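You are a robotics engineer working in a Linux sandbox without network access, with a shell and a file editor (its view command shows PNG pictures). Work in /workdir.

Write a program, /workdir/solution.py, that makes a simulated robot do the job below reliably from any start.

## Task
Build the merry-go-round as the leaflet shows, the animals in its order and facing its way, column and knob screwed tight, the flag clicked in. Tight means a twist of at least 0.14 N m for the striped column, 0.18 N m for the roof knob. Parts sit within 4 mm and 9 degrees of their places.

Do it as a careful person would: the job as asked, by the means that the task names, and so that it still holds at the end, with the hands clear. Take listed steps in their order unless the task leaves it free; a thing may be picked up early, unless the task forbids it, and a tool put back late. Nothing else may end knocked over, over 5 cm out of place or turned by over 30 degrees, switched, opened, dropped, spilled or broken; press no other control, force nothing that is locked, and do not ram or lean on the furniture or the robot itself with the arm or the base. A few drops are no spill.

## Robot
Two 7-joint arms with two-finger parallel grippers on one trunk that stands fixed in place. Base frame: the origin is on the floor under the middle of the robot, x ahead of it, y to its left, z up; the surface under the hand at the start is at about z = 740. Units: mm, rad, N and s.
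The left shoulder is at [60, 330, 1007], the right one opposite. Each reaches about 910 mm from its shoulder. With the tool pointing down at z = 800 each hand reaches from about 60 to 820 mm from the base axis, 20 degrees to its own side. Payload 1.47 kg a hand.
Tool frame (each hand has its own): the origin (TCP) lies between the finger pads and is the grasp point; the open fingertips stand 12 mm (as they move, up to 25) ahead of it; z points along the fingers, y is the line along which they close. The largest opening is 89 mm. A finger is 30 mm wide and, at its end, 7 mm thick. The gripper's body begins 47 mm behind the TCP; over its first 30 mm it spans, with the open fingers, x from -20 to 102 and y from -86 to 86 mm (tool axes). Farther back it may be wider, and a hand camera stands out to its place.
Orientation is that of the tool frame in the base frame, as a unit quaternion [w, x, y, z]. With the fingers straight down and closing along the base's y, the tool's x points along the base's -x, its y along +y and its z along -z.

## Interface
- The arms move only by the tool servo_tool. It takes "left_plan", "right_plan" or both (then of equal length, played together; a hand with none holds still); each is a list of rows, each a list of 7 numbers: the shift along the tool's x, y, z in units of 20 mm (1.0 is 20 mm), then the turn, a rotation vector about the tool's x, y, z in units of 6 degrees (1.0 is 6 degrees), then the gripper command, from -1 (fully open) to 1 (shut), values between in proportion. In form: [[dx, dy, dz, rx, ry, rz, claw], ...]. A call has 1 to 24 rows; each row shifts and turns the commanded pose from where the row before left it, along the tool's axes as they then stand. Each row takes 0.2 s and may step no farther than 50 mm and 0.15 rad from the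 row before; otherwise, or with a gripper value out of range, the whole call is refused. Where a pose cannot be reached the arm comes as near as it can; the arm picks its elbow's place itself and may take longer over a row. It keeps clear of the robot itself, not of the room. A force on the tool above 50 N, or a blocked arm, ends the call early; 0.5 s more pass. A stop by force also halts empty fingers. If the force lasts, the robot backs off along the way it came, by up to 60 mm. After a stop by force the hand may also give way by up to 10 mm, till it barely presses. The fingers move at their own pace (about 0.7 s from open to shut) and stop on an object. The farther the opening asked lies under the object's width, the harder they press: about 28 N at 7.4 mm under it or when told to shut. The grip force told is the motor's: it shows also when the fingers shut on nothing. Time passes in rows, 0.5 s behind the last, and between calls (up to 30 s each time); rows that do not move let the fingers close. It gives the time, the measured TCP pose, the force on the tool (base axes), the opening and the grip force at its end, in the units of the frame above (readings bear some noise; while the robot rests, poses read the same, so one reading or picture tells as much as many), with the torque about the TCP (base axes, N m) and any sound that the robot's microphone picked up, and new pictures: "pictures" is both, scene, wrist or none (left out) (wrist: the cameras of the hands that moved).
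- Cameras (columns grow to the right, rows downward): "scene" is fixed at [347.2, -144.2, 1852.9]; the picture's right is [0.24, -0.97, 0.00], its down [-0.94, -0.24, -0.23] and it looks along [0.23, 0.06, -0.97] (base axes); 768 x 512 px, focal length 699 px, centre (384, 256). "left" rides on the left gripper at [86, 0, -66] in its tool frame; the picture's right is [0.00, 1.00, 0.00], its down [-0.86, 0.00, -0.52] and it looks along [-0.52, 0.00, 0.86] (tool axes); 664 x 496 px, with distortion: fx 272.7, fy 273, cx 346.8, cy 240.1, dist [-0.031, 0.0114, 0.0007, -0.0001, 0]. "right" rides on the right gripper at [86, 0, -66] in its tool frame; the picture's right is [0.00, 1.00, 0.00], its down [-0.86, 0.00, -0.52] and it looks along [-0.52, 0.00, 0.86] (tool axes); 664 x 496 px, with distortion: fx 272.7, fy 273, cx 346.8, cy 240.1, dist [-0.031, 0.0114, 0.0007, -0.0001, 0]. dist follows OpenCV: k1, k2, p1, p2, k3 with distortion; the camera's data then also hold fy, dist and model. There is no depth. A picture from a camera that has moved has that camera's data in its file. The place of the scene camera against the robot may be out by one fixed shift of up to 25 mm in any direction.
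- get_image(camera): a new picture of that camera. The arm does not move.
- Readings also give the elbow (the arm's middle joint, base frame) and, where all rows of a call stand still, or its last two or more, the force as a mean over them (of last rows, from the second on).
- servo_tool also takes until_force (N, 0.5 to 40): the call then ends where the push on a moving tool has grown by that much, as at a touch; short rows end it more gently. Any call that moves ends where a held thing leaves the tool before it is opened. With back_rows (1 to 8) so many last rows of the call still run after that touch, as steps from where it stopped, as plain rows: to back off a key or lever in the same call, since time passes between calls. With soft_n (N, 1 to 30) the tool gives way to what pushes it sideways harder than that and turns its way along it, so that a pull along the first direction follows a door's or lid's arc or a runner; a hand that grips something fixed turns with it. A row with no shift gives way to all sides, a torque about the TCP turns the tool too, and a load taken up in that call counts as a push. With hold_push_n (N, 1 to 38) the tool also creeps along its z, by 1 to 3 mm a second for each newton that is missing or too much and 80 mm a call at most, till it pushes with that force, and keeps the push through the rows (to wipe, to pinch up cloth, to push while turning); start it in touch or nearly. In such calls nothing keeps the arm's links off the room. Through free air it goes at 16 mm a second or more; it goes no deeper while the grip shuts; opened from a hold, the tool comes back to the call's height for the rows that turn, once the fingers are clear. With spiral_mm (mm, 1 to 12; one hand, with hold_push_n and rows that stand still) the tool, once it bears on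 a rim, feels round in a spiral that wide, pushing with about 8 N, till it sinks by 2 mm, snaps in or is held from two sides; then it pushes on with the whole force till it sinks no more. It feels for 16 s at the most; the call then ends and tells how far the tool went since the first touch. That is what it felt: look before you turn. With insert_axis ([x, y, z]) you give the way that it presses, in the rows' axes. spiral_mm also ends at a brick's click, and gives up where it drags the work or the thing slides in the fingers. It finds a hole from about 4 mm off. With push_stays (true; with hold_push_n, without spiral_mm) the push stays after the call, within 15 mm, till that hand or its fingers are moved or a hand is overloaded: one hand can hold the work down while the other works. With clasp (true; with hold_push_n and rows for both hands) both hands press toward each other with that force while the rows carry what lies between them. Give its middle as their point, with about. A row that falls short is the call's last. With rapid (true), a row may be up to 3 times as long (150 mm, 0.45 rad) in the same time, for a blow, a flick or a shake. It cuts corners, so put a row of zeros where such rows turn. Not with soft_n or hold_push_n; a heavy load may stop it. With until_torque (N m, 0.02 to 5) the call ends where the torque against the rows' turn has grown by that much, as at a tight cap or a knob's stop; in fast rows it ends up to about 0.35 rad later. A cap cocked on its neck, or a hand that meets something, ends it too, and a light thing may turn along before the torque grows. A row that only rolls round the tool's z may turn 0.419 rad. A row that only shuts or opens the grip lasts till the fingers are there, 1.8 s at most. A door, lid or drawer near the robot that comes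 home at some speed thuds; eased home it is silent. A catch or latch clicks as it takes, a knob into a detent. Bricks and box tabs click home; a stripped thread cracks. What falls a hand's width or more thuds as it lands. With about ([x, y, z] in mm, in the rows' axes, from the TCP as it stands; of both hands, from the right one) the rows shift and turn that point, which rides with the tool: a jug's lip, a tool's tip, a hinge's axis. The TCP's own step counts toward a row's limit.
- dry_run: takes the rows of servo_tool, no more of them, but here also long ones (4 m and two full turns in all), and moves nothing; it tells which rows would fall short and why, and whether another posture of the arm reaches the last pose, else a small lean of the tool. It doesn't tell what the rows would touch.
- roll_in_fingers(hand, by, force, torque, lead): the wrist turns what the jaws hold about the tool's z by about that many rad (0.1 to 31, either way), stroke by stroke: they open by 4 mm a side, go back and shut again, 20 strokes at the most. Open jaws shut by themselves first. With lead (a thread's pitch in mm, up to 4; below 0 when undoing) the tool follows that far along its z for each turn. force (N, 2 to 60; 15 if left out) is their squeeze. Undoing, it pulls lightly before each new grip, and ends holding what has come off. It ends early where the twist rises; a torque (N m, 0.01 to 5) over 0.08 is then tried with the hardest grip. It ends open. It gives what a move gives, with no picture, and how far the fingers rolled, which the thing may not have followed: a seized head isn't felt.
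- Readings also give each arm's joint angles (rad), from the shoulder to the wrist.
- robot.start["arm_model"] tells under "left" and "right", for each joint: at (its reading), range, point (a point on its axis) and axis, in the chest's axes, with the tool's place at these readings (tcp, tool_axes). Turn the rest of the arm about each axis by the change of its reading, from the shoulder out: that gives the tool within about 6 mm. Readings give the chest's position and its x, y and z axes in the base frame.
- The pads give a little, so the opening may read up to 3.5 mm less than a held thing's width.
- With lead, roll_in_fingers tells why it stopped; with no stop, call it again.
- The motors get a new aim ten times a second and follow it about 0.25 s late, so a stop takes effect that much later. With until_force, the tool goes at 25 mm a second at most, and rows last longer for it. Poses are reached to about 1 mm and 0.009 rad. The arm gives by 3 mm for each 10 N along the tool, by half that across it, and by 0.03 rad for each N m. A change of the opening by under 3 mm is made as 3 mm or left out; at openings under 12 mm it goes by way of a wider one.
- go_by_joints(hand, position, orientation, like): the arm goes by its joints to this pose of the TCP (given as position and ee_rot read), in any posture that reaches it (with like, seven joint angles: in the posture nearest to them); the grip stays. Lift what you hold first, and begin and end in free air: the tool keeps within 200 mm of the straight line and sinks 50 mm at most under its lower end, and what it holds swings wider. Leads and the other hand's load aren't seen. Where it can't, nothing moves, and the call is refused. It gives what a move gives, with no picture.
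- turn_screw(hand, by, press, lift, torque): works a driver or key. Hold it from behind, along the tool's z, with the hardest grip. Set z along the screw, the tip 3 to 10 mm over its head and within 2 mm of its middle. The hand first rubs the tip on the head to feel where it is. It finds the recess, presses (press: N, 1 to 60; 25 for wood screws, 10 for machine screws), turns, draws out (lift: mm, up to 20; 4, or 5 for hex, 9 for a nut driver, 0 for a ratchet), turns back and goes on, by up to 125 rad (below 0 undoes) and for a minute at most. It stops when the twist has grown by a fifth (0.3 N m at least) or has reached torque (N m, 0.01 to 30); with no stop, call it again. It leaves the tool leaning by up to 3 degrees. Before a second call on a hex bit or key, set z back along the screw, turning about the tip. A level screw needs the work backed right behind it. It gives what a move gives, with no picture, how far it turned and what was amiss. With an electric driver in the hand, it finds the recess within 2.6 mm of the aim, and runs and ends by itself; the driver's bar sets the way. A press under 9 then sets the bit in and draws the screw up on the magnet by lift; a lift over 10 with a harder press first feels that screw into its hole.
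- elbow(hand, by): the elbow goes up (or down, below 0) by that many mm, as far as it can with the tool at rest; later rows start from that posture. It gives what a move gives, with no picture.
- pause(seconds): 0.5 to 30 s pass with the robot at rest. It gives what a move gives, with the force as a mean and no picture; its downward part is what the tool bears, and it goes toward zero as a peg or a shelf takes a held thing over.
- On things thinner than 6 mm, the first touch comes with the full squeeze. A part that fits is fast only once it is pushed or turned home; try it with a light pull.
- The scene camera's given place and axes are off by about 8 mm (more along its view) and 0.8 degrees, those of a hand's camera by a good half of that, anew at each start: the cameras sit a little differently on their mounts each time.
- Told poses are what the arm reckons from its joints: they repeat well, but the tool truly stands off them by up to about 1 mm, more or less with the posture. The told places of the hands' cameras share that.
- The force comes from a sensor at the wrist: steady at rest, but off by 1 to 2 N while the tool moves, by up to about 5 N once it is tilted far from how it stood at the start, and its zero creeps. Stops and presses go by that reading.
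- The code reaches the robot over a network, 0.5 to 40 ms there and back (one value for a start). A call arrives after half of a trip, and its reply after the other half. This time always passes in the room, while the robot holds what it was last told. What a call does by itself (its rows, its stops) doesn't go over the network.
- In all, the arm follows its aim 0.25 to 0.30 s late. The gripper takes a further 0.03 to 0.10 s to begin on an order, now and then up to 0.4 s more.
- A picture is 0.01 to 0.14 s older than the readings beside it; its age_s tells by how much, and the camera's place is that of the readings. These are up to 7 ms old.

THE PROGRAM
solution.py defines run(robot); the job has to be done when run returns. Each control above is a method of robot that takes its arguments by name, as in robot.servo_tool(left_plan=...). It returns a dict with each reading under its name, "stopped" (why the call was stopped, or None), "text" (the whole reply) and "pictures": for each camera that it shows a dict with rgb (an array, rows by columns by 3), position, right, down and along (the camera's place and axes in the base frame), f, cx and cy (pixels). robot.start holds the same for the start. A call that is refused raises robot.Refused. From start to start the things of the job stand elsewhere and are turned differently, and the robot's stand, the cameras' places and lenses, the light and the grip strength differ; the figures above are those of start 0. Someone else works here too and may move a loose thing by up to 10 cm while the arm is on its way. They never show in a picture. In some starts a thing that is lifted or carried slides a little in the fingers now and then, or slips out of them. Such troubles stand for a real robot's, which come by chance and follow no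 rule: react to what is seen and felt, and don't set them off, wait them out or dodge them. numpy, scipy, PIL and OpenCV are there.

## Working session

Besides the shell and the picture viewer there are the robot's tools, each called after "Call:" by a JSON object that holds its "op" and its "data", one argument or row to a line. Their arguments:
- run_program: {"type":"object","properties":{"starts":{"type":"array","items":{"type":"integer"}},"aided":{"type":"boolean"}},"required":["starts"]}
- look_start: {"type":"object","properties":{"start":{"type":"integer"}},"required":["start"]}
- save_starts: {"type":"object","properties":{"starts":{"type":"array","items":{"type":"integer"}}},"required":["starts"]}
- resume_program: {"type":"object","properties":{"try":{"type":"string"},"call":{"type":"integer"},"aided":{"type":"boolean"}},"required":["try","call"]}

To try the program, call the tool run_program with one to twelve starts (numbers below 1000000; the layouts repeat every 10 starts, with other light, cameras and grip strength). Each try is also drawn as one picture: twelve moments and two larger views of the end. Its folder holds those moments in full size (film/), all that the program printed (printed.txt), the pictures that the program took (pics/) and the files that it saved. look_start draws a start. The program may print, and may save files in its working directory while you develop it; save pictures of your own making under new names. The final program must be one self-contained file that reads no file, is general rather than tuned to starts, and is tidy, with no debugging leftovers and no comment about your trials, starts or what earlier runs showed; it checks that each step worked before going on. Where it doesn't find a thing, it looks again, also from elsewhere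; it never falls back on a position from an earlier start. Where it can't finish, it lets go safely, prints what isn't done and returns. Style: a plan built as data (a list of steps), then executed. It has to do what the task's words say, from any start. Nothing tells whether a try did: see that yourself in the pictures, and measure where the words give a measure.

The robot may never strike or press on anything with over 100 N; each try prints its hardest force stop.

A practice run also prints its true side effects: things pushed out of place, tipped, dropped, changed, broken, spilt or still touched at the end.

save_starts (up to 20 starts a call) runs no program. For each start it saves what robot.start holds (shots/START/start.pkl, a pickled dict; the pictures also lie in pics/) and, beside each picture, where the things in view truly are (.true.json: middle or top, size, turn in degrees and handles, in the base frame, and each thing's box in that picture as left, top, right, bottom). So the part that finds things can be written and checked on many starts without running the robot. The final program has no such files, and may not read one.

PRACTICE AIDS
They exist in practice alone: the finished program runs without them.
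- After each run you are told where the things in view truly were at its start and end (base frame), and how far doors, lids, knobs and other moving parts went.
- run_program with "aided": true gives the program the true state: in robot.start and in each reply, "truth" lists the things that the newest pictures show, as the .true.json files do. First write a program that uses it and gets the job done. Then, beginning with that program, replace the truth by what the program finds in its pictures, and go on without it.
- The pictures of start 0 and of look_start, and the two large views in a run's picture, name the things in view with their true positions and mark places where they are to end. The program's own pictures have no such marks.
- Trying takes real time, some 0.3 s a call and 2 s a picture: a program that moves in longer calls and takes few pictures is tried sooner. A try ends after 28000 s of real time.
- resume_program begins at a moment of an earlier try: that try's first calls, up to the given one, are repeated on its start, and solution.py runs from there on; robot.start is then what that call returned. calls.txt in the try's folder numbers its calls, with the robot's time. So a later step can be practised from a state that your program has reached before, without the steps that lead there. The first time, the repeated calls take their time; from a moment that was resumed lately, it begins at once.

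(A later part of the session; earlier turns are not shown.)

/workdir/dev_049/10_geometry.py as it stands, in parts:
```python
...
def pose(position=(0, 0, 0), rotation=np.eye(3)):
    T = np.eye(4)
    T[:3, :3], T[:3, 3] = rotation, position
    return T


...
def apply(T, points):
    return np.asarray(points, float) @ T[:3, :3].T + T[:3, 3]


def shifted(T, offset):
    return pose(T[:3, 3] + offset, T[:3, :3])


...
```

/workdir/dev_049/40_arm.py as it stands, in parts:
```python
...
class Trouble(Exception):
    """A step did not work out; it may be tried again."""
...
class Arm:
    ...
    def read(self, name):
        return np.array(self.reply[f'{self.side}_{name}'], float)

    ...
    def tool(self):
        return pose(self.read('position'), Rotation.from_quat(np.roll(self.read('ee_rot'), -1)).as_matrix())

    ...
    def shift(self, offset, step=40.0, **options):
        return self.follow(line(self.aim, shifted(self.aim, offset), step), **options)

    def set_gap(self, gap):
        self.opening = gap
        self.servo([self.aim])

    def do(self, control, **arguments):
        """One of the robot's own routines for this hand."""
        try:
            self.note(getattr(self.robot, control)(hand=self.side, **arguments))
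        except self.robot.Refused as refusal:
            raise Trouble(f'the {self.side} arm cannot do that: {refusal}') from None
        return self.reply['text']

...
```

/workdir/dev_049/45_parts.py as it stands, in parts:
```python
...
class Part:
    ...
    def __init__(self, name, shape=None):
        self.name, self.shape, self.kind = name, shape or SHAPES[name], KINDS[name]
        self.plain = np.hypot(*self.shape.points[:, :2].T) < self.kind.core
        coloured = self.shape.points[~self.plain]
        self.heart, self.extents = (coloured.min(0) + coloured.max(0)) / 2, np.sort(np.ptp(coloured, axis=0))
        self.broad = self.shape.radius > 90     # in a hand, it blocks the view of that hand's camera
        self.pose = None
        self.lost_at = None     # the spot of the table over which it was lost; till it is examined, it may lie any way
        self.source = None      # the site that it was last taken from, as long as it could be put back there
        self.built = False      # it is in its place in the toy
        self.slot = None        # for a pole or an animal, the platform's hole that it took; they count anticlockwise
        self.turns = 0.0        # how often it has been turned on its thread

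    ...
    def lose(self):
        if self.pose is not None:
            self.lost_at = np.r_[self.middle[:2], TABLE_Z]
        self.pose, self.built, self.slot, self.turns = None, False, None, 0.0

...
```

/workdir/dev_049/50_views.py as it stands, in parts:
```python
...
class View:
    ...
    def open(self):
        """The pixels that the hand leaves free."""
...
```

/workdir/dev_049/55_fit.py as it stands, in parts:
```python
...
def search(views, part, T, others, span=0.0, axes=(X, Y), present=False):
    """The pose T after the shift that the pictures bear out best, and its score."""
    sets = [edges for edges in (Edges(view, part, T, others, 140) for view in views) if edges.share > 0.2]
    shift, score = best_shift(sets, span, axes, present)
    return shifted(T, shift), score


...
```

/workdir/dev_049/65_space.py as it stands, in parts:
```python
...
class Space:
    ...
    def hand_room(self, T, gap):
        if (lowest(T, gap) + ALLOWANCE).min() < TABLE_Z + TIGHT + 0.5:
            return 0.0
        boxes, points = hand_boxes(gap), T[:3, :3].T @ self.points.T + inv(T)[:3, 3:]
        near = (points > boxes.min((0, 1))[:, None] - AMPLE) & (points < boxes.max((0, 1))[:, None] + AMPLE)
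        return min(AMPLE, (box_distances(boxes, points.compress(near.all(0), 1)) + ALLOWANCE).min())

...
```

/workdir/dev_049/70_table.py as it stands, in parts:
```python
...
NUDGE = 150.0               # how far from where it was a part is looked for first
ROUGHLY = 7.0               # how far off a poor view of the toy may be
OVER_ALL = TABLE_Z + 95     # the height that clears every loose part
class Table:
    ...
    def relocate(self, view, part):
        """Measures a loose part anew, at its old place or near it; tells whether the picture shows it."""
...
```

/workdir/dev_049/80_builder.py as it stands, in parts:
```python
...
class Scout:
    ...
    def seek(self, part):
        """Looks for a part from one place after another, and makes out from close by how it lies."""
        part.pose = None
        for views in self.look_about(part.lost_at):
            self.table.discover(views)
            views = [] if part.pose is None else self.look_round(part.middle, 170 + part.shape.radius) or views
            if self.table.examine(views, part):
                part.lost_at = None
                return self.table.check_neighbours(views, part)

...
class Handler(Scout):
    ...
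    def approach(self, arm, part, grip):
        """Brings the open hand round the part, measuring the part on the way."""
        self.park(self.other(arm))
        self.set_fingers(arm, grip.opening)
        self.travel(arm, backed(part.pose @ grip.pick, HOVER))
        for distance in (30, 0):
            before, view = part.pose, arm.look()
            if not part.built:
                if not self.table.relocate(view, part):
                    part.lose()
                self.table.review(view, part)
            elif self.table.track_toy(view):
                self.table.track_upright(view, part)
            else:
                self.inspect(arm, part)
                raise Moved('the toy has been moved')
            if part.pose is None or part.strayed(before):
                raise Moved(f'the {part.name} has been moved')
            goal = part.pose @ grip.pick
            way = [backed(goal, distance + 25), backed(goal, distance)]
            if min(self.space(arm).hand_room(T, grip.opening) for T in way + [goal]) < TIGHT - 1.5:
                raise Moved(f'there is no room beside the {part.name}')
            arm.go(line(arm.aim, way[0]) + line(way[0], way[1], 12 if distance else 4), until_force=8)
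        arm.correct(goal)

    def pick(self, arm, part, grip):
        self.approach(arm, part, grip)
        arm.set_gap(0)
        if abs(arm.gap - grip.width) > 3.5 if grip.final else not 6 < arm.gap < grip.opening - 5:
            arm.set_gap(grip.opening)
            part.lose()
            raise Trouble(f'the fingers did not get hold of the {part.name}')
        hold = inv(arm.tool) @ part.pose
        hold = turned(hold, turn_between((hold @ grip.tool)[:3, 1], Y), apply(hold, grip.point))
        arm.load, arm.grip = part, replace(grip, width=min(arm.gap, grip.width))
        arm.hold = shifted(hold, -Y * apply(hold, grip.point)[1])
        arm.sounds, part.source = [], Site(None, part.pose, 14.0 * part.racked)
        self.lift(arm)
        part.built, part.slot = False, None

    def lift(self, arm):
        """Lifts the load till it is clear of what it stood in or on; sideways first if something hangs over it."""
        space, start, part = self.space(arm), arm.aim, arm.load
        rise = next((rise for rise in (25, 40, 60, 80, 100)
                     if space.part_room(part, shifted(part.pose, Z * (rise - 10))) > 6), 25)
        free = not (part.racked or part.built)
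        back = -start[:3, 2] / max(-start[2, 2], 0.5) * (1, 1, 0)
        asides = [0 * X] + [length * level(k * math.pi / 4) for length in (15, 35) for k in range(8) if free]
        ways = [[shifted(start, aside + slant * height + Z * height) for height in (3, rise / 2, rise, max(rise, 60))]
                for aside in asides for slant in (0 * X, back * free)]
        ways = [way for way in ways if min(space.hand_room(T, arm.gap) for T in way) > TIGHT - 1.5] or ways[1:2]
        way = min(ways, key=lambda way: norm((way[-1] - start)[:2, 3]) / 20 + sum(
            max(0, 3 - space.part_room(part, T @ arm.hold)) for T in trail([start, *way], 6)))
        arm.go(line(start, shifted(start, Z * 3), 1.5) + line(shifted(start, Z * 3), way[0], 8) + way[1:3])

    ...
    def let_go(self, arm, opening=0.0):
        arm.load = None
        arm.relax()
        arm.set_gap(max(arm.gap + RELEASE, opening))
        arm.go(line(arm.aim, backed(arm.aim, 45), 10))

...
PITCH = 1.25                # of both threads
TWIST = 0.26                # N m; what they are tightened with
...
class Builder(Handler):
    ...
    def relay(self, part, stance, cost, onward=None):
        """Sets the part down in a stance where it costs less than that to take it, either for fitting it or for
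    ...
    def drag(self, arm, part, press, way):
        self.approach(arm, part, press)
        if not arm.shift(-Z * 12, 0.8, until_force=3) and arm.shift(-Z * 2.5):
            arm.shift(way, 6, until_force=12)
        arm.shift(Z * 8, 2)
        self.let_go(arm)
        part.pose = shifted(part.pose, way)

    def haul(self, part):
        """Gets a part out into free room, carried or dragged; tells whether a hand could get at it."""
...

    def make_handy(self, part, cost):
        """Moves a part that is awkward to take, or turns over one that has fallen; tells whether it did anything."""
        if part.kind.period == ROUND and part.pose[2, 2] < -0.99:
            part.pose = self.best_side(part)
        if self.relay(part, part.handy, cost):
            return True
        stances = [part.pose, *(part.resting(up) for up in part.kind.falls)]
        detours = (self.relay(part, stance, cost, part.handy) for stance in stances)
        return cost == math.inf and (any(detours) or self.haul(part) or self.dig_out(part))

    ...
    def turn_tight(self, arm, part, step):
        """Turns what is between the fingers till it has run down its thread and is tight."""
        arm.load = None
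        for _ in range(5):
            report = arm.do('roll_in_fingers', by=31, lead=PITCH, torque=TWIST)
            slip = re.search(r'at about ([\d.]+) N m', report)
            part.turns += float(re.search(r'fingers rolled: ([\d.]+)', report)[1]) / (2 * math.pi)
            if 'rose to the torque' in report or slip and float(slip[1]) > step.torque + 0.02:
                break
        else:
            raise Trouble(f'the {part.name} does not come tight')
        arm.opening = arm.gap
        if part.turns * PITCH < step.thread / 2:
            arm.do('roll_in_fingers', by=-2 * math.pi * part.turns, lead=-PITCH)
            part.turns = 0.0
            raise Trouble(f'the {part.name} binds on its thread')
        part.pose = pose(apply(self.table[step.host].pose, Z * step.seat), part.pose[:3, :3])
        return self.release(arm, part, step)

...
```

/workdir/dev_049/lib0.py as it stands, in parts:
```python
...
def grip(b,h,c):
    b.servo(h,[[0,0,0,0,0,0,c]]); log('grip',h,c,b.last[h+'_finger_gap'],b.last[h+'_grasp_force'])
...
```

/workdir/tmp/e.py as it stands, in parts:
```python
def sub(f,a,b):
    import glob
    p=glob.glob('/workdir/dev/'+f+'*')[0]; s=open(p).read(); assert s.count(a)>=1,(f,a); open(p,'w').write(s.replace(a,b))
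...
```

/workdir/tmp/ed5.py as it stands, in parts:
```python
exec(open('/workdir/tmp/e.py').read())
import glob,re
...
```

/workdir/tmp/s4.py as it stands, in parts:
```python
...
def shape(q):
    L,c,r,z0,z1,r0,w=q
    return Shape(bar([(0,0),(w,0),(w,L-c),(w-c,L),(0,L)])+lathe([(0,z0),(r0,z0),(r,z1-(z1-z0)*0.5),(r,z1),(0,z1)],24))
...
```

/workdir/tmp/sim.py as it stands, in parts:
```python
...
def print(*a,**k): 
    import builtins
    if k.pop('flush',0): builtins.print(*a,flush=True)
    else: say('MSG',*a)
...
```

```bash
cd /workdir && awk '$1>=520 && $1<=546' runs/049_start165/log.txt | cut -c1-200; for r in runs/049_start16[0-4] runs/047_start14[0-5]; do echo $r; grep -B3 -A3 'turn_tight . column' $r/log.txt | grep -E 'servo|roll_' | cut -c1-170; done; cat runs/04[4579]*/log.txt | grep 'roll_' | sed -E 's/.*strokes: [0-9]+//; s/[0-9.]+ N m/X/' | sort | uniq -c
```

```text
 520  track_toy v520 -> True platform off [-2.1 -0.4  0.6] yaw -1 tilt 0/0.2
 520  track_upright v520 column -> 0.81 column off [-1.6  0.5  0.9] yaw 0 tilt 0/0.2
 523 servo r [581.6 -15.5 926. ] F [0.3 0.2 0.8] gap 45.6 stopped in row 13 (right hand): touch
 524 servo r [581.3 -15.7 927.3] F [0.2 0.4 0.1] gap 45.6 
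 524 turn_tight R column column
 525  roll_ r [582.  -14.9 927.2] F [0.6 0.  0.5] gap 47.6 fingers rolled: 19.024 | strokes: 7
 526  roll_ r [584.3 -14.8 931.2] F [3.  0.6 4.3] gap 8.8 fingers rolled: 2.967 | strokes: 2 | stopped: the grip shut on nothing
 527  roll_ r [582.7 -29.2 944.2] F [ 2.1 -3.   0.6] gap 14.4 fingers rolled: 14.504 | strokes: 8
 528  roll_ r [580.1 -61.4 954.2] F [1.1 0.  0.5] gap 14.0 fingers rolled: 6.283 | strokes: 7
 529  roll_ r [587.1 -72.6 960.9] F [ 1.1 -0.3  0.5] gap 14.0 fingers rolled: 12.758 | strokes: 7 | stopped: it turns too hard, or the strokes slip, at about 0.13 N m
 529  !! Trouble the column does not come tight
 529 recover
 529 straddle R column [18]
 529  confirm R column
 530   track_toy v530 -> True platform off [-1.6 -0.1  0.6] yaw -1 tilt 0/0.2
 530   track_upright v530 column -> 0.64 column off [-0.   0.6  5.9] yaw -0 tilt 0/0.2
 535  track_toy v535 -> True platform off [-2.  -0.3  0.6] yaw -1 tilt 0/0.2
 535  track_upright v535 column -> 0.64 column off [-0.3  0.4  5.9] yaw -0 tilt 0/0.2
 537  track_toy v537 -> True platform off [-1.9 -0.2  0.6] yaw -1 tilt 0/0.2
 537  track_upright v537 column -> 0.61 column off [0.2 0.7 5.9] yaw -0 tilt 0/0.2
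 540 servo r [586.3 -73.7 920.7] F [ 0.6 -0.4  1.3] gap 46.0 stopped in row 16 (right hand): touch
 541 servo r [586.3 -73.5 921.7] F [ 1.1 -0.4  0.1] gap 46.0 
 541 turn_tight R column column
 542  roll_ r [587.  -73.4 922.5] F [ 1.1 -0.2  0. ] gap 47.6 fingers rolled: 0.175 | strokes: 2 | stopped: the twist at the wrist rose to the torque asked for
 544 confirm R column
 545  track_toy v545 -> True platform off [-1.6 -0.3  0.6] yaw -0 tilt 0/0.2
 545  track_upright v545 column -> 0.69 column off [-0.8 -0.   0.9] yaw -0 tilt 0/0.2
 545 == step 3 pole t=1036.2 cpu=72 pics=61
 545 arrange [192] pole -> 2.2 L (10, 90, 25, 0, 0) site(platform,1) spin 0 
 545 pick L pole (10, 90, 25, 0, 0)
runs/049_start160
 464 servo r [554.4 -39.7 926.2] F [-0.2  0.   0.6] gap 45.5 stopped in row 13 (right hand): touch
 465 servo r [553.4 -40.1 927.1] F [-0.1  0.2  0.5] gap 45.5 
 466  roll_ r [555.2 -40.2 925.4] F [0.  0.6 0.1] gap 47.5 fingers rolled: 18.326 | strokes: 7
 467  roll_ r [554.2 -39.8 925.3] F [0.3 0.7 0.3] gap 47.5 fingers rolled: 6.737 | strokes: 5 | stopped: the twist at the wrist rose to the torque asked for
runs/049_start161
 204 servo r [612.8 -51.6 926.3] F [-0.3 -0.3  0.7] gap 45.6 stopped in row 12 (right hand): touch
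 205 servo r [612.5 -51.6 927.3] F [-0.3 -0.3  0.3] gap 45.6 
 206  roll_ r [612.1 -51.8 923.7] F [-0.1  0.   0.4] gap 47.7 fingers rolled: 18.5 | strokes: 7
 207  roll_ r [611.9 -51.5 923.2] F [ 0.1 -0.4  0.3] gap 47.7 fingers rolled: 6.336 | strokes: 6 | stopped: the twist at the wrist rose to the torque asked for
runs/049_start162
 263 servo r [591.1 -30.6 926.6] F [-0.3  0.1  0.4] gap 45.6 stopped in row 13 (right hand): touch
 264 servo r [591.  -30.8 927.7] F [ 0.   0.6 -0.3] gap 45.6 
 265  roll_ r [589.9 -31.4 924.6] F [-0.1  0.6 -0.2] gap 47.7 fingers rolled: 18.85 | strokes: 7
 266  roll_ r [590.3 -31.3 924.1] F [ 0.1  0.9 -0.5] gap 47.7 fingers rolled: 6.144 | strokes: 6 | stopped: the twist at the wrist rose to the torque asked for
runs/049_start163
 258 servo r [587.8 -65.1 925.9] F [-0.2  0.   1.3] gap 45.6 stopped in row 12 (right hand): touch
 259 servo r [587.6 -66.2 927.1] F [0.4 0.3 0.6] gap 45.6 
 260  roll_ r [587.2 -66.3 924.7] F [ 0.6 -0.3  0.7] gap 47.6 fingers rolled: 18.5 | strokes: 7
 261  roll_ r [587.5 -66.3 923.8] F [ 0.8 -0.1  0.5] gap 47.6 fingers rolled: 6.336 | strokes: 6 | stopped: the twist at the wrist rose to the torque asked for
runs/049_start164
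 247 servo r [555.4 -32.  926.5] F [-1.1  0.   0.9] gap 45.5 stopped in row 12 (right hand): touch
 248 servo r [555.6 -31.8 927.4] F [-0.3  0.5  0.1] gap 45.5 
 249  roll_ r [554.8 -32.8 925.7] F [-0.3  0.6  0.4] gap 47.5 fingers rolled: 18.675 | strokes: 7
 250  roll_ r [554.7 -32.7 925.6] F [-0.5  0.3  0.4] gap 47.5 fingers rolled: 6.336 | strokes: 6 | stopped: the twist at the wrist rose to the torque asked for
runs/047_start140
 209 servo r [554.6 -38.9 927.1] F [-0.7 -0.5  0.6] gap 45.6 stopped in row 11 (right hand): touch
 210 servo r [554.5 -39.1 928. ] F [ 0.2 -0.1 -0.1] gap 45.6 
 211  roll_ r [553.5 -39.9 924.8] F [0.5 0.2 0. ] gap 47.6 fingers rolled: 19.199 | strokes: 7
 212  roll_ r [553.3 -40.2 923.1] F [0.2 0.2 0.2] gap 47.6 fingers rolled: 5.411 | strokes: 4 | stopped: the twist at the wrist rose to the torque asked for
runs/047_start141
 211 servo r [612.8 -51.  926.2] F [-0.4 -0.1  0.9] gap 45.6 stopped in row 13 (right hand): touch
 212 servo r [612.9 -50.9 927.5] F [ 0.2  0.2 -0.1] gap 45.6 
 213  roll_ r [612.3 -51.2 924.6] F [ 0.5  0.5 -0.1] gap 47.6 fingers rolled: 18.5 | strokes: 7
 214  roll_ r [612.6 -51.2 924.1] F [0.2 0.4 0.1] gap 47.6 fingers rolled: 6.336 | strokes: 5 | stopped: the twist at the wrist rose to the torque asked for
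runs/047_start142
 216 servo r [591.  -30.  925.9] F [-0.3 -0.5  0.3] gap 45.6 stopped in row 13 (right hand): touch
 217 servo r [590.9 -29.8 927.4] F [-0.2 -0.1  0. ] gap 45.6 
 218  roll_ r [589.7 -30.6 924.8] F [ 0.  -0.1 -0.2] gap 47.5 fingers rolled: 18.5 | strokes: 7
 219  roll_ r [589.8 -30.2 923.5] F [ 0.  -0.2 -0.2] gap 47.5 fingers rolled: 6.562 | strokes: 6 | stopped: the twist at the wrist rose to the torque asked for
runs/047_start143
 202 servo r [589.2 -67.5 925.6] F [-0.2 -0.3  0.4] gap 45.5 stopped in row 13 (right hand): touch
 203 servo r [589.3 -67.3 926.9] F [ 0.1  0.3 -0.4] gap 45.5 
 204  roll_ r [588.5 -67.  924.4] F [ 0.  -0.1 -0.3] gap 47.5 fingers rolled: 18.5 | strokes: 7
 205  roll_ r [588.3 -66.2 924.1] F [ 0.2  0.1 -0.5] gap 47.5 fingers rolled: 6.318 | strokes: 5 | stopped: the twist at the wrist rose to the torque asked for
runs/047_start144
 213 servo r [555.  -32.4 926. ] F [-0.7 -0.6  1.5] gap 45.6 stopped in row 11 (right hand): touch
 214 servo r [555.  -32.4 927.3] F [ 0.  -0.3  0.8] gap 45.6 
 215  roll_ r [555.  -32.6 922.8] F [-0.1 -0.5  0.7] gap 47.6 fingers rolled: 18.675 | strokes: 7
 216  roll_ r [555.4 -32.5 922.1] F [ 0.1 -0.5  0.3] gap 47.6 fingers rolled: 6.72 | strokes: 6 | stopped: the twist at the wrist rose to the torque asked for
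runs/047_start145
 224 servo r [591.6 -29.4 925.9] F [-0.1  0.1  0.7] gap 46.0 stopped in row 12 (right hand): touch
 225 servo r [591.5 -29.5 927.6] F [-0.3  0.2  0.4] gap 46.0 
 226  roll_ r [591.  -30.8 923.7] F [ 0.1  0.3 -0.1] gap 47.7 fingers rolled: 18.5 | strokes: 7
 227  roll_ r [591.  -30.9 922.4] F [ 0.   0.5 -0.1] gap 47.7 fingers rolled: 6.336 | strokes: 5 | stopped: the twist at the wrist rose to the torque asked for
    110 
      1  | stopped: it turns too hard, or the strokes slip, at about X
      1  | stopped: the grip shut on nothing
     74  | stopped: the twist at the wrist rose to the torque asked for
```

```bash
cd /workdir && cat dev/40_arm.py | sed -n 75,210p; cat dev/30_gripper.py
```

```text
    count = max(1, math.ceil(norm(B[:3, 3] - A[:3, 3]) / step), math.ceil(norm(rotvec(inv(A) @ B)) / 0.14))
    return [blend(A, B, (k + 1) / count) for k in range(count)]


def trail(way, step):
    """Poses, a step apart at most, along a way (its first pose left out)."""
    return [T for A, B in zip(way, way[1:]) for T in line(A, B, step)]


class Arm:
    """One arm with its hand: the latest readings, and the calls that move it."""

    def __init__(self, robot, side):
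        self.robot, self.side, self.reply = robot, side, robot.start
        self.outward = 1 if side == 'left' else -1
        self.joints = Kinematics(robot.start, side)
        self.home = pose((380, 400 * self.outward, 1100), hand_rotation(-self.outward, rad(55), -self.outward))
        self.aim = self.tool                # the commanded pose, from which rows count
        self.opening = self.gap             # the commanded gap
        self.mount = np.eye(4)              # how the camera sits off its told place
        self.gain = None                    # the camera's colour balance
        self.load = self.grip = None        # the part in the hand, how it was taken ...
        self.hold = None                    # ... and its pose in the tool frame
        self.sounds = []                    # what has been heard since it was taken

    def read(self, name):
        return np.array(self.reply[f'{self.side}_{name}'], float)

    @property
    def tool(self):
        return pose(self.read('position'), Rotation.from_quat(np.roll(self.read('ee_rot'), -1)).as_matrix())

    @property
    def gap(self):
        return float(self.read('finger_gap'))

    @property
    def slip(self):
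        """How far the load has slid since it was taken."""
        return norm(apply(self.grip.tool @ self.hold, self.grip.point) - self.grip.point)

    def rows(self, poses):
        claw = float(np.clip(1 - 2 * self.opening / FULL_GAP, -1, 1))
        steps = [inv(A) @ B for A, B in zip([self.aim] + poses, poses)]
        return [[*(step[:3, 3] / 20).tolist(), *(rotvec(step) / rad(6)).tolist(), claw] for step in steps]

    def can_follow(self, poses):
        poses = poses[::-math.ceil(len(poses) / 24)][::-1]
        try:
            return 'fall short' not in self.robot.dry_run(**{f'{self.side}_plan': self.rows(poses)})['text']
        except self.robot.Refused:
            return False

    def note(self, reply):
        self.reply = reply
        self.aim = self.tool
        self.sounds += re.findall(r'heard: (.*)', reply['text'])
        part = self.load
        if part:
            part.pose = self.tool @ self.hold
        if part and self.gap < 1.5:
            self.load = None
            part.lose()
            raise Dropped(f'the {part.name} slipped out of the fingers')
        if part and self.gap < self.grip.width - 4.5:
            self.grip, part.source = replace(self.grip, width=self.gap), None
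            self.hold = inv(self.tool) @ shifted(part.pose, -Z * part.shape.radius)
            raise Moved(f'the {part.name} has slid, and hangs from the fingers')

    def servo(self, poses, **options):
        self.note(self.robot.servo_tool(**{f'{self.side}_plan': self.rows(poses)}, **options))
        short = 'out of reach' in self.reply['text']
        if not (short or self.reply['stopped'] or 'hold_push_n' in options):
            self.aim = poses[-1]
        return not self.reply['stopped'] and not (short and apart(self.tool, poses[-1])[0] > 8)

    def follow(self, poses, **options):
        """Goes through the poses, gently with a load; tells whether it got to the last."""
        poses = trail([self.aim, *poses], 20 if self.load else 48)
        return all(self.servo(poses[k:k + 24], **options) for k in range(0, len(poses), 24))

    def go(self, poses, **options):
        """Goes through poses in free air."""
        if not self.follow(poses + poses[-1:], **options):
            raise Trouble(f'the {self.side} hand was stopped on its way')

    def correct(self, goal):
        """Makes up for what the tool is off a pose that it has just been sent to."""
        self.servo([goal @ inv(self.tool) @ self.aim] * 2)

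    def relax(self):
        """Takes the strain off an arm that has given way to what it pushes on."""
        if apart(self.aim, self.tool)[0] > 2.5:
            self.follow([self.tool] * 2)

    def shift(self, offset, step=40.0, **options):
        return self.follow(line(self.aim, shifted(self.aim, offset), step), **options)

    def set_gap(self, gap):
        self.opening = gap
        self.servo([self.aim])

    def do(self, control, **arguments):
        """One of the robot's own routines for this hand."""
        try:
            self.note(getattr(self.robot, control)(hand=self.side, **arguments))
        except self.robot.Refused as refusal:
            raise Trouble(f'the {self.side} arm cannot do that: {refusal}') from None
        return self.reply['text']

    def raise_elbow(self):
        """The elbow tends to sink as the tool travels, which would in the end leave the arm in a cramped posture."""
        aim, best = self.aim, self.joints.forward(self.joints.solve([self.aim])[0])[1][0, 3]
        for _ in range(2):
            if (off := norm(self.read('elbow') - best)) > 45:
                self.do('elbow', by=min(2 * off, 250))
        if self.aim is not aim:
            self.follow([aim])              # the tool has to be at rest for a picture

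    def swing(self, q):
        """Goes by the joints into a posture; tells whether it could."""
        goal = self.joints.forward(q[None])[0][0]
        turn = np.roll(Rotation.from_matrix(goal[:3, :3]).as_quat(), 1)
        try:
            self.note(self.robot.go_by_joints(hand=self.side, position=goal[:3, 3].tolist(), orientation=turn.tolist(),
                                              like=q.tolist()))
        except self.robot.Refused:
            return False
        return True

    def look(self):
        return View(self, self.robot.get_image(camera=self.side)['pictures'][self.side])


# ---------------------------------------------------------------------------------------------------- the gripper

FULL_GAP = 88.9


def fingertip(gap):
    """How far the fingertips stand ahead of the TCP: they swing on links of 55 mm."""
    return math.sqrt(55.0 ** 2 - (gap / 2 - 8.9) ** 2) - 30.2


def hand_boxes(gap):
    """Boxes (lowest and highest corner, tool frame) round the hand; the first two are the finger pads."""
    y, tip = gap / 2, fingertip(gap)
    finger = [(15.5, y, y + 7, tip - 40, tip), (9, y + 4, y + 13, tip - 40, tip - 5),
              (14, y, y + 17, tip - 58, tip - 37), (12, y + 10, y + 34, tip - 68, tip - 46),
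              (8, 20, 52 + 0.39 * gap, -100, tip - 56), (14, min(y + 3, 14), y + 10, -70, tip - 56)]
    boxes = [((-x, min(s * y0, s * y1), z0), (x, max(s * y0, s * y1), z1))
             for x, y0, y1, z0, z1 in finger for s in (1, -1)]
    return np.array(boxes + [((-21, -47, -80), (28, 47, -47)), ((-34, -54, -160), (38, 54, -74)),
                             ((-58, -22, -130), (-30, 22, -84)), ((68, -16, -96), (104, 16, -54)),
                             ((30, -8, -160), (100, 8, -84)), ((-48, -48, -300), (48, 48, -150))], float)


def lowest(T, gap):
    """The height of the lowest corner of each of the hand's boxes."""
    boxes = hand_boxes(gap)
    return T[2, 3] + np.minimum(boxes[:, 0] * T[2, :3], boxes[:, 1] * T[2, :3]).sum(1)


def box_corners(box):
    return np.array(list(itertools.product(*box.T)))


def box_distances(boxes, points):
    """Distance of the nearest point (they are columns) from each box, below 0 inside."""
    outside = np.abs(points - boxes.mean(1)[..., None]) - np.ptp(boxes, axis=1)[..., None] / 2
    return (np.linalg.norm(np.maximum(outside, 0), axis=1) + np.minimum(outside.max(1), 0)).min(1, initial=math.inf)
```

```bash
cd /workdir && python3 - <<'E'
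import re,glob,numpy as np
n=0
for f in sorted(glob.glob('runs/04[2-9]*/log.txt')):
    prev=None;step=''
    for l in open(f):
        if '== step' in l: step=l.split('== step')[1].split('t=')[0]
        m=re.search(r'track_(toy|upright) v(\d+) (7.00 )?.*?-> \S+ (base|platform|roof) off \[(.*?)\]',l)
        if m:
            o=np.array(m[5].split(),float)[:2]
            if m[3]:
                n+=1
                if np.hypot(*o)>4 and (prev is None or np.hypot(*(o-prev))>1): print(f.split('/')[1],step,m[2],m[4],o,prev)
            prev=o
print(n)
E
for r in runs/049_start16[1345789]; do echo $r; grep -B3 -A4 'turn_tight . knob' $r/log.txt | grep -E 'servo|roll_' | cut -c1-170; done
```

```text
047_start141  9 rabbit  709 platform [-43.5  40.9] [ 0.5 -0.1]
047_start149  9 rabbit  652 platform [ 0.6 16.1] [-0.4  0.1]
049_start165  1 platform  146 base [-0.3  6.1] [-0.6 -0.9]
1494
runs/049_start161
 915   servo r [611.  -51.5 995.7] F [-5.   0.8  0.3] gap 30.1 
 916  roll_ r [610.7 -50.8 993.4] F [-0.4  0.3 -0.4] gap 45.0 fingers rolled: 16.581 | strokes: 6
 917  roll_ r [610.4 -50.8 991.4] F [-0.4  0.  -0.4] gap 45.0 fingers rolled: 15.533 | strokes: 6
 918  roll_ r [610.7 -50.7 991. ] F [-0.6  0.4 -0.2] gap 45.0 fingers rolled: 3.194 | strokes: 4 | stopped: the twist at the wrist rose to the torque asked for
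runs/049_start163
 903   servo r [587.1 -66.9 995.5] F [-4.1 -0.4  1.5] gap 29.6 
 904  roll_ r [587.6 -66.2 993. ] F [ 0.2 -0.5  1.5] gap 44.8 fingers rolled: 16.057 | strokes: 6
 905  roll_ r [587.5 -66.1 990.5] F [ 0.2 -0.4  1.8] gap 44.8 fingers rolled: 15.533 | strokes: 6
 906  roll_ r [587.5 -66.3 990.6] F [-0.2 -0.6  1.7] gap 44.8 fingers rolled: 3.595 | strokes: 4 | stopped: the twist at the wrist rose to the torque asked for
runs/049_start164
1011   servo r [554.5 -33.4 995.6] F [-3.6 -2.5  1.6] gap 29.7 
1012  roll_ r [554.6 -26.4 992.9] F [-0.4 -0.3  1.7] gap 44.9 fingers rolled: 16.93 | strokes: 6
1013  roll_ r [554.5 -27.2 990.9] F [-0.2  0.   2. ] gap 44.9 fingers rolled: 15.359 | strokes: 6
1014  roll_ r [554.5 -27.1 990.4] F [-0.3 -0.1  1.8] gap 45.2 fingers rolled: 3.194 | strokes: 4 | stopped: the twist at the wrist rose to the torque asked for
runs/049_start165
1185   servo r [582.9 -72.6 995.1] F [4.2 3.7 0.7] gap 29.6 
1186  roll_ r [582.8 -73.4 993.1] F [ 1.  -0.4 -0.1] gap 44.9 fingers rolled: 15.882 | strokes: 6
1187  roll_ r [583.5 -73.  991.8] F [ 0.6 -0.8 -0.4] gap 44.9 fingers rolled: 15.708 | strokes: 6
1188  roll_ r [583.4 -73.4 991.3] F [ 0.9 -1.2 -0.2] gap 44.9 fingers rolled: 3.595 | strokes: 4 | stopped: the twist at the wrist rose to the torque asked for
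runs/049_start167
1113   servo r [ 623.3 -165.1  994.5] F [-3.9 -0.1 -2.4] gap 30.0 stopped in row 2 (right hand): touch
1114  roll_ r [ 623.  -163.2  992.5] F [-0.3  0.1  0.1] gap 45.1 fingers rolled: 16.406 | strokes: 6
1115  roll_ r [ 623.5 -163.2  990.3] F [-0.4  0.   0.5] gap 44.8 fingers rolled: 15.533 | strokes: 6
1116  roll_ r [ 623.4 -163.2  989.8] F [-0.5  0.1  0.5] gap 44.8 fingers rolled: 3.194 | strokes: 4 | stopped: the twist at the wrist rose to the torque asked for
runs/049_start168
1025   servo r [580.1 -51.4 994.5] F [ 1.9  1.6 -3.1] gap 29.4 
1026  roll_ r [581.2 -51.1 992.1] F [ 0.1 -0.1 -1. ] gap 45.0 fingers rolled: 15.533 | strokes: 6
1027  roll_ r [581.6 -50.8 989.6] F [-0.3  0.1 -1.3] gap 45.0 fingers rolled: 15.708 | strokes: 6
1028  roll_ r [581.7 -50.6 989.1] F [-0.1 -0.4 -1.1] gap 45.0 fingers rolled: 3.7 | strokes: 4 | stopped: the twist at the wrist rose to the torque asked for
runs/049_start169
 849   servo r [529.1  77.  995.1] F [-2.2  1.9  1.2] gap 29.6 
 850  roll_ r [529.5  77.8 992.4] F [-0.5  0.3 -0.2] gap 44.8 fingers rolled: 15.708 | strokes: 6
 851  roll_ r [528.8  77.2 989.6] F [-0.4  0.3 -0.3] gap 44.8 fingers rolled: 15.882 | strokes: 6
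 852  roll_ r [529.4  77.5 989.7] F [-0.4  0.4 -0.1] gap 44.8 fingers rolled: 3.176 | strokes: 4 | stopped: the twist at the wrist rose to the torque asked for
```

```bash
cd /workdir && cat tmp/e.py
python3 - <<'E'
exec(open('/workdir/tmp/e.py').read())
sub('45',"""        self.source = None      # the site""","""        self.examined = False   # it has been made out from several sides, which one poor picture does not outweigh
        self.source = None      # the site""")
sub('80',"""                part.lost_at = None
                return self.table""","""                part.lost_at, part.examined = None, True
                return self.table""")
sub('80',"""                if not self.table.relocate(view, part):
""","""                if not (self.table.relocate(view, part) or part.examined):
""")
sub('80',"""        if abs(arm.gap - grip.width) > 3.5 if grip.final else not 6 < arm.gap < grip.opening - 5:
            arm.set_gap(grip.opening)
            part.lose()
""","""        on_edge = part.name == 'pole' and abs(part.pose[2, 2]) < 0.3 and grip.final and 12 < arm.gap < 16
        if on_edge or (abs(arm.gap - grip.width) > 3.5 if grip.final else not 6 < arm.gap < grip.opening - 5):
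            arm.set_gap(grip.opening)
            if on_edge:
                self.roll_flat(arm)
            part.lose()
""")
sub('80',"""    def lift(self, arm):""","""    def rub(self, arm, way):
        \"\"\"Presses the shut fingertips lightly on what lies under them, and draws them along a way.\"\"\"
        if not arm.shift(-Z * 17, 0.8, until_force=3) and arm.shift(-Z * 2.5):
            arm.shift(way, 6, until_force=12)
        arm.shift(Z * 8, 2)

    def roll_flat(self, arm):
        \"\"\"Rolls a pole that lies on an edge, between the open fingers, over onto a face.\"\"\"
        space, sides = self.space(arm), [sign * 9 * arm.aim[:3, 1] for sign in (1, -1)]
        arm.shift(Z * 20, 5)
        arm.set_gap(0)
        self.rub(arm, max(sides, key=lambda way: space.hand_room(shifted(arm.aim, way + Z * 20), 0)))

    def lift(self, arm):""")
sub('80',"""        if not arm.shift(-Z * 12, 0.8, until_force=3) and arm.shift(-Z * 2.5):
            arm.shift(way, 6, until_force=12)
        arm.shift(Z * 8, 2)
        self.let_go(arm)
""","""        self.rub(arm, way)
        self.let_go(arm)
""")
sub('80',"""        arm.load = None
        for _ in range(5):
            report = arm.do('roll_in_fingers', by=31, lead=PITCH, torque=TWIST)
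""","""        arm.load, start, turns = None, arm.tool[2, 3], part.turns
        for _ in range(9):
            report, arm.opening = arm.do('roll_in_fingers', by=10, lead=PITCH, torque=TWIST), arm.gap
""")
sub('80',"""                break
        else:
            raise Trouble(f'the {part.name} does not come tight')
        arm.opening = arm.gap
""","""                break
            if 'on nothing' in report:
                raise Trouble(f'the fingers have lost the {part.name}')
            drift = arm.tool[2, 3] - start + min((part.turns - turns) * PITCH, step.thread - 1)
            if drift > 0.7:
                arm.shift(-Z * drift, 0.5, until_force=3)
        else:
            raise Trouble(f'the {part.name} does not come tight')
""")
sub('70',"ROUGHLY = 7.0 ","ROUGHLY = 9.0 ")
E
grep -n "ROUGHLY" dev/*.py | cut -c1-150; cat dev/65_space.py
```

```text
def sub(f,a,b):
    import glob
    p=glob.glob('/workdir/dev/'+f+'*')[0]; s=open(p).read(); assert s.count(a)>=1,(f,a); open(p,'w').write(s.replace(a,b))
def cut(f,a,b,new):
    import glob
    p=glob.glob('/workdir/dev/'+f+'*')[0]; s=open(p).read(); i=s.index(a); j=s.index(b,i+1) if b else len(s); open(p,'w').write(s[:i]+new+s[j:])
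dev/70_table.py:4:ROUGHLY = 9.0               # how far off a poor view of the toy may be
dev/70_table.py:109:        toy_in_sight = any(self.track_toy(view, ROUGHLY) for view in views)
dev/80_builder.py:321:            table.track_toy(self.other(arm).look(), ROUGHLY)
dev/80_builder.py:349:            if site.host and not (measured and table.track_toy(view, ROUGHLY)):
dev/80_builder.py:350:                table.track_toy(self.other(arm).look(), ROUGHLY)
dev/80_builder.py:395:                self.table.track_toy(view, ROUGHLY)
# ---------------------------------------------------------------------------------------------------- keeping clear

AMPLE = 30.0                # more room than this makes no difference
TIGHT = 4.5                 # less room than this will not do
ALLOWANCE = np.where(np.arange(len(hand_boxes(0))) < 4, 4.0, 0.0)   # the fingertips, being best known, may go closer
FLOORS = (885, 950, 1010, 1070, 840)        # heights at which a hand may cross the table, the best first


def crowding(room):
    """The cost of having only so much room."""
    return math.inf if room < TIGHT else 8 / room - 8 / AMPLE


def depths(outline, points):
    """How deep, seen from above, each of the points lies inside the convex hull of an outline."""
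    sides = ConvexHull(outline).equations
    return -(points[:, :2] @ sides[:, :2].T + sides[:, 2]).max(1)


class Space:
    """The things that a hand, its arm and its load have to keep clear of."""

    def __init__(self, clouds):
        self.points = np.vstack(clouds)
        self.tree = cKDTree(self.points)

    def hand_room(self, T, gap):
        if (lowest(T, gap) + ALLOWANCE).min() < TABLE_Z + TIGHT + 0.5:
            return 0.0
        boxes, points = hand_boxes(gap), T[:3, :3].T @ self.points.T + inv(T)[:3, 3:]
        near = (points > boxes.min((0, 1))[:, None] - AMPLE) & (points < boxes.max((0, 1))[:, None] + AMPLE)
        return min(AMPLE, (box_distances(boxes, points.compress(near.all(0), 1)) + ALLOWANCE).min())

    def part_room(self, part, T):
        """Where the part touches something, this is the further below 0 the more of it does."""
        distances = self.tree.query(apply(T, part.shape.cloud), distance_upper_bound=AMPLE)[0]
        return min(AMPLE, distances.min()) - 0.2 * (distances < 3).sum()

    def arm_room(self, arm, q):
        """For the forearm and the wrist, taken as a chain of balls."""
        elbow, wrist, flange = arm.joints.forward(np.array(q))[1][:, [3, 5, 6]].transpose(1, 0, 2)
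        balls = np.vstack([wrist + share * (end - wrist) for end in (elbow, flange) for share in (0, 0.25, 0.5, 0.75)])
        nearest = min(self.tree.query(balls, distance_upper_bound=100)[0].min(), balls[:, 2].min() - TABLE_Z)
        return min(AMPLE, nearest - 60)

    def rooms(self, arm, way, q=None):
        """The room that the arm, as it is now and with what it holds, has here and there all along a way."""
        for T in [way[0], *trail(way, 14)][::-1]:
            yield self.hand_room(T, arm.gap)
            if arm.load:
                yield min(self.part_room(arm.load, T @ arm.hold), underside(arm, T) - TABLE_Z) + 4
        yield self.arm_room(arm, arm.joints.solve(way)[0] if q is None else q)

    def room(self, arm, T):
        return min(self.rooms(arm, [T]))

    def lets_pass(self, arm, way, need, q=None):
        return all(room > need for room in self.rooms(arm, way, q))


def underside(arm, T):
    """The height of the lowest point of the hand and its load."""
    load = apply(T @ arm.hold, arm.load.shape.corners)[:, 2].min() if arm.load else math.inf
    return min(lowest(T, arm.gap).min(), load)


def ways_up(arm, T, floor, space):
    """Poses with the hand and its load above the floor that have a free straight way to the pose T."""
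    need, inward = min(15, space.room(arm, T) - 1.5), heading(arm.joints.shoulder - T[:3, 3])
    vias = [shifted(T, Z * max(0, floor - underside(arm, T)) + pull * level(inward + rad(side)))
            for pull, side in ((0, 0), (60, 0), (-60, 0), (130, 0), (80, 55), (80, -55), (-130, 0), (220, 0))]
    for via, strain in zip(vias, arm.joints.solve(vias)[1]):
        if strain < 6 and space.lets_pass(arm, [T, *line(T, via)], need):
            yield via


def crossings(arm, A, B):
    """Ways from A to B, with their postures. The joints turn evenly; a load rather goes straight and rises late."""
    roll, (qa, qb) = arm.read('joint angles')[6], arm.joints.solve([A, B])[0]
    qa[6] = roll + wrap(qa[6] - roll)
    sweep = arm.joints.sweep(A, B, qa, qb)
    shares, (low, high) = np.linspace(0, 1, len(sweep) + 1)[1:], (underside(arm, T) for T in (A, B))
    straight = [pose(blend(A, B, share)[:3, 3], T[:3, :3]) for T, share in zip(sweep, shares)]
    for lateness, track in itertools.product((4, 2, 1) if arm.load else (), (straight, sweep)):
        way = [shifted(T, Z * (low + (high - low) * share ** lateness - underside(arm, T)))
               for T, share in zip(track, shares)]
        postures, strains = arm.joints.solve(way)
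        if strains.max() < 8 and np.abs(np.diff([qa, *postures], axis=0)).max() < 0.35:
            yield way, postures
    yield sweep, qa + np.outer(shares, qb - qa)


def routes(arm, goal, space, carry):
    """Ways to the goal with room to spare, as lists of legs: straight if it is near, else up and across, then down.

    A load may slip, so it sets out at one of the low heights in `carry` if there is room for that.
    """
    start = arm.aim
    distance, angle = apart(start, goal)

    def need(most, *ends):
        return np.clip(min(space.room(arm, T) for T in ends) - 1.5, TIGHT - 1.5, most)

    if distance < 200 and angle < 0.5 and space.lets_pass(arm, [start, *line(start, goal)], need(15, start, goal)):
        yield [line(start, goal)]
    A = B = None
    for low, high in [*itertools.product(carry, (*carry[:1], *FLOORS[:3])), *zip(FLOORS, FLOORS)]:
        A, B = next(ways_up(arm, start, low, space), A), next(ways_up(arm, goal, high, space), B)
        if A is None or B is None or space.room(arm, A) < 13:
            continue
        least = need(20, A, B)
        for across, q in crossings(arm, A, B):
            high_enough = min(underside(arm, T) for T in across) > min(865, low - 10)
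            if high_enough and space.lets_pass(arm, [A, *across], least, q):
                yield [line(start, A) + [A] + across] + [line(B, goal)] * (apart(B, goal)[0] > 1)
```

```bash
cd /workdir && python3 - <<'E'
exec(open('/workdir/tmp/e.py').read())
sub('80',"-Z * 17, 0.8","-Z * 15, 0.8")
sub('80',"part.built, part.slot = False, None\n\n    def rub","part.built, part.slot, part.examined = False, None, False\n\n    def rub")
sub('80',"""    def make_handy(self, part, cost):""","""    def make_room(self, part):
        \"\"\"Moves away a loose part that stands close beside this one; tells whether it did.\"\"\"
        tree = cKDTree(apply(part.pose, part.shape.cloud))
        gaps = {other: tree.query(apply(other.pose, other.shape.cloud))[0].min()
                for other in self.table.loose if other is not part and not other.racked}
        return any(self.relay(other, other.pose, math.inf) for other in sorted(gaps, key=gaps.get) if gaps[other] < 25)

    def make_handy(self, part, cost):""")
sub('80',"(any(detours) or self.haul(part)","(any(detours) or self.make_room(part) or self.haul(part)")
E
cat tmp/st.py dev/b.sh; sed -n 1,167p dev/trace.py | cut -c1-170 | grep -n -E 'NAMES|for name|STOP|STATE|cap' 
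```

```text
# st.py RUN VIEW STEP : a state to resume from, right after that picture -> tmp/state.pkl
import sys,glob,pickle
d=glob.glob(f'/workdir/runs/{sys.argv[1]}*')[0]; s=pickle.load(open(f'{d}/state{sys.argv[3]}.pkl','rb')); v=pickle.load(open(f'{d}/v{sys.argv[2]}.pkl','rb'))
s['parts']=[q[1:] for q in v['parts']]; s['n']=int(sys.argv[2]); k=v['side']=='left'; s['arms'][k]=(*s['arms'][k][:2],v['gap']); s['arms'][1-k]=(*s['arms'][1-k][:2],88.9)
pickle.dump(s,open('/workdir/tmp/state.pkl','wb'))
#!/bin/bash
# b.sh            final build;  b.sh dev [STOP] [runs/NNN_startS/stateK.pkl]   build with the trace
cd /workdir; cat dev/[0-9][0-9]_*.py > solution.py
if [ "$1" = dev ]; then
  cat dev/trace.py >> solution.py; echo "STOP = ${2:-99}" >> solution.py; echo "DROP = dict($DROP)" >> solution.py
  python3 -c "
import sys,pickle
b=open(sys.argv[1],'rb').read() if sys.argv[1] else None
print('RESUME =',repr(b))
if b: print('resume at call',pickle.loads(b)['n'],file=sys.stderr)" "$3" >> solution.py
fi
python3 -c "import ast;ast.parse(open('/workdir/solution.py').read())"; wc -l solution.py
7:TRUE_NAMES = {'merry-go-round base': 'base', 'round platform': 'platform', 'square pole': 'pole', 'striped roof': 'roof', 'striped column': 'column', 'roof knob': 'knob',
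75:                for t in r.get('truth') or []: DEV['truth'].setdefault(TRUE_NAMES.get(t['name'], t['name'].replace('wooden ', '')), []).append(t)
84:            if (DEV['time'] or 0) > DEV.get('until', 600): log('!! time cap'); print('time cap'); raise SystemExit
97:        if number >= STOP: raise SystemExit
```

```bash
cd /workdir && sed -n 40,167p dev/trace.py | cut -c1-200
```

```text
        finally:
            DEV['depth'] -= 1
        if quiet: log(name, *map(brief, a), '->', brief(r), after(self, *a) if after else '')
        return r
    setattr(cls, name, g)
for _n in 'calibrate_camera inspect pick line_up enter lower turn_tight make_handy relay spin straddle recover confirm seek look_round haul set_down drag clear_site unwind put_back let_down dig_out ta
    if hasattr(Builder, _n): traced(Builder, _n)
traced(Builder, 'sink', lambda s, a, site, b: f'h {site.height(a.load):.1f} F {a.read("contact_force")}', True); traced(Builder, "arrange", quiet=True); traced(Builder, 'lookout', quiet=True); traced(
traced(Table, 'relocate', lambda s, v, p: off(p), True); traced(Table, 'track_upright', lambda s, v, p: off(p), True)
traced(Table, 'track_load', lambda s, v: off(v.arm.load), True); traced(Table, 'track_toy', lambda s, v, *a: off(s['platform'] if s['platform'].built else s['base']), True)
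traced(Table, 'discover', lambda s, *a: ([(p.name, [(t['centre'], t['tilt']) for t in DEV['truth'].get(p.name, [])][:4 if p.lost_at is not None else 0]) for p in s.missing], [(off(p), p.middle.round()
Arm.taken_from = property(lambda a: a.load.source.seat if a.load and a.load.source else None)
_travel = Builder.travel
def travel(self, arm, goal):
    try: _travel(self, arm, goal)
    except Trouble as e: log('travel failed', brief(arm), brief(arm.aim), brief(goal), arm.read('joint angles'), e); raise
Builder.travel = travel
_look = Arm.look
def look(self):
    v = _look(self); v.number = DEV['n']; DEV['pics'] += 1
    if self.load and DEV['truth'].get(self.load.name):
        t = min(DEV['truth'][self.load.name], key=lambda t: norm(np.array(t['centre']) - self.load.middle)); c = apply(inv(self.tool), t['centre'])
        if DEV.get('held') is not self.taken_from: DEV['held'], DEV['c'] = self.taken_from, apply(self.hold, self.load.shape.middle)
        if norm(c - DEV['c']) > 2.2: log('?? SLID', self.load.name, c - DEV['c'], 'down is', -self.tool[2, :3], 'tilt', t['tilt'])
        DEV['c'] = c
    pickle.dump(dict(DEV['picture'][self.side], tool=self.tool, gap=self.gap, side=self.side, truth=DEV['raw'], mount=self.mount, gain=self.gain, load=self.load and (self.load.name, self.hold, vars(se
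    return v
Arm.look = look
class Spy:
    def __init__(s, robot): s.robot = robot; s.start = robot.start; s.Refused = robot.Refused
    def __getattr__(s, name):
        def call(**k):
            DEV['n'] += 1; r = getattr(s.robot, name)(**k)
            if name == 'get_image':
                DEV['picture'], DEV['raw'] = r['pictures'], r.get('truth'); DEV['truth'] = {}
                for t in r.get('truth') or []: DEV['truth'].setdefault(TRUE_NAMES.get(t['name'], t['name'].replace('wooden ', '')), []).append(t)
            elif name == 'elbow': log('elbow', k['hand'][0], round(k['by']), np.array(r[k['hand'] + '_joint angles']))
            elif name == 'dry_run':
                if 'fall short' in r['text']: log('dry', r['text'][:200].replace('\n', ' '))
            else:
                side = k.get('hand') or ('left' if 'left_plan' in k else 'right'); e = extra(r).replace('the force on the tool changed by as much as was asked', 'touch')
                if e or name != 'servo_tool' or 'hold_push_n' in k or DEV.get('e'): log(name[:5], side[0], np.array(r[side + '_position']), 'F', np.array(r[side + '_contact_force']), 'gap', r[side + '
                DEV['e'] = 'touch' in e
            DEV['time'] = r.get('time', DEV.get('time'))
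            if (DEV['time'] or 0) > DEV.get('until', 600): log('!! time cap'); print('time cap'); raise SystemExit
            return r
        return call
_attempt = Builder.attempt
def attempt(self, job):
    step = job.step; number = [k for k, s in enumerate(PLAN) if s is step][0]
    if number < DEV.get('skip', 0) and not job.tries:
        job.part, job.fast, job.checked, job.tries, job.arm = self.table.all(step.part, built=True)[max(0, number - 3) * (step.part == 'pole')], True, True, 1, self.arms[0]
        return
    if not job.tries:
        state = dict(step=number, parts=[(p.pose, p.built, p.slot) for p in self.table.parts], arms=[(a.mount, a.gain, a.opening) for a in self.arms], n=DEV['n'], time=DEV.get('time'))
        pickle.dump(state, open(f'state{number}.pkl', 'wb'))
        log(f"== step {number} {step.part} t={DEV.get('time')} cpu={time.process_time() - DEV['t0']:.0f} pics={DEV['pics']}")
        if number >= STOP: raise SystemExit
        DEV['until'] = (DEV.get('time') or 1e5) + 1100
    try: _attempt(self, job)
    except Trouble: raise
    except Exception: log('!! Error', traceback.format_exc()); raise
Builder.attempt = attempt
_survey = Builder.survey
def survey(self):
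    DEV['builder'] = self
    if RESUME:
        state = pickle.loads(RESUME); DEV['skip'], DEV['n'] = state['step'], state['n']; DEV['time'] = state.get('time')
        for p, v in zip(self.table.parts, state['parts']): p.pose, p.built, p.slot = v
        for a, v in zip(self.arms, state['arms']): a.mount, a.gain, a.opening = v
        return
    _survey(self)
    for a in self.arms: log('mount', a.mount[:3, 3], np.degrees(rotvec(a.mount)))
Builder.survey = survey
_run = run
def run(robot):
    try: _run(Spy(robot))
    except SystemExit: pass
    except Exception: log(traceback.format_exc()); print(traceback.format_exc()[-300:])
    log(f"== end t={DEV.get('time')} cpu={time.process_time() - DEV['t0']:.0f} pics={DEV['pics']}")
BASES = np.array([[809, -43, 553, -39, 723, 103], [838, 8, 611, -50, 758, 199], [834, 25, 590, -29, 745, 234], [819, -178, 588, -65, 735, 150], [841, -28, 555, -31, 733, 243], [830, 53, 590, -30, 749,
_servo = Arm.servo
def servo(arm, poses, **options):
    if arm.load and DROP and not options and arm.taken_from is not None:
        base = DEV['builder'].table['base'].pose[:3, 3]
        todo = practice()
        rng = np.random.default_rng(int(arm.taken_from[0, 3] * 100))
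        far = rng.uniform(0.1, 0.9) * min(500, norm((arm.taken_from[:3, 3] - base)[:2]))
        ks = [k for k, T in enumerate(poses) if norm((apply(T @ arm.hold, arm.load.heart) - apply(arm.taken_from, arm.load.heart))[:2]) > far]
        if arm.load.name in todo and ks:
            todo.remove(arm.load.name); _servo(arm, poses[:ks[0] + 1]); log('?? practice drop', arm.load.name, arm.load.middle)
            tilt = arm.aim[:3, 1] * rng.uniform(-0.25, 0.25) * (0.4 if arm.load.broad else 1)
            _servo(arm, line(arm.aim, turned(arm.aim, tilt, arm.load.middle)))
            arm.opening = arm.gap + 12; _servo(arm, [arm.aim]); arm.opening = 0; _servo(arm, [arm.aim])
            if arm.load: raise Trouble('practice drop failed')
    return _servo(arm, poses, **options)
Arm.servo = servo
def practice():
    return DEV.setdefault('drops', DROP.get('L%d' % np.linalg.norm(BASES - np.ravel([DEV['builder'].table[n].pose[:2, 3] for n in ('leaflet', 'base', 'holder')]), axis=1).argmin(), '').split(',')) if 
_enter = Builder.enter
def enter(self, arm, site, step):
    if step.part + '@' in practice():
        practice().remove(step.part + '@'); rng = np.random.default_rng(DEV['n']); c = self.table['platform'].pose[:3, 3]; sp = self.space(arm); best = None
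        for _ in range(150):
            spot = c + rng.uniform(30, 52) * level(heading(site.pose[:3, 3] - c) + rng.uniform(-1.1, 1.1))
            top = arm.load.moved(arm.aim @ arm.hold, spot, rng.uniform(-.8, .8)) @ inv(arm.hold); k = -1
            if arm.joints.solve([top])[1][0] < 6 and sp.lets_pass(arm, [arm.aim, top], 7):
                k = 0
                while k < 9 and sp.room(arm, shifted(top, -Z * 10 * (k + 1))) > 7: k += 1
            if k >= 0 and (best is None or k - norm(spot - c) / 8 > best[0]): best = k - norm(spot - c) / 8, top, shifted(top, -Z * 10 * k)
        if best:
            arm.follow([best[1], best[1], best[2], best[2]]); log('?? practice drop on the platform', arm.load.name, arm.load.middle - c)
            arm.opening = arm.gap + 6; _servo(arm, [arm.aim]); _servo(arm, line(arm.aim, best[1], 15) + [best[1]]); arm.opening = 0; _servo(arm, [arm.aim])
            if arm.load: raise Trouble('practice drop failed')
    return _enter(self, arm, site, step)
Builder.enter = enter
_approach = Builder.approach
def approach(self, arm, part, grip):
    _approach(self, arm, part, grip)
    for mark, depth in (('_', 24), ('-', 15)):
        if part.name + mark in practice() and grip.final and not part.built:
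            practice().remove(part.name + mark); arm.shift(Z * depth, 8); arm.follow([arm.aim]); part.pose = shifted(part.pose, Z * depth); log('?? practice hang', part.name, depth); DEV['hang'] = dep
Builder.approach = approach
_lift = Builder.lift
def lift(self, arm):
    if DEV.get('hang'): arm.load.source.seat = shifted(arm.taken_from, -Z * DEV.pop('hang'))
    _lift(self, arm)
Builder.lift = lift
```

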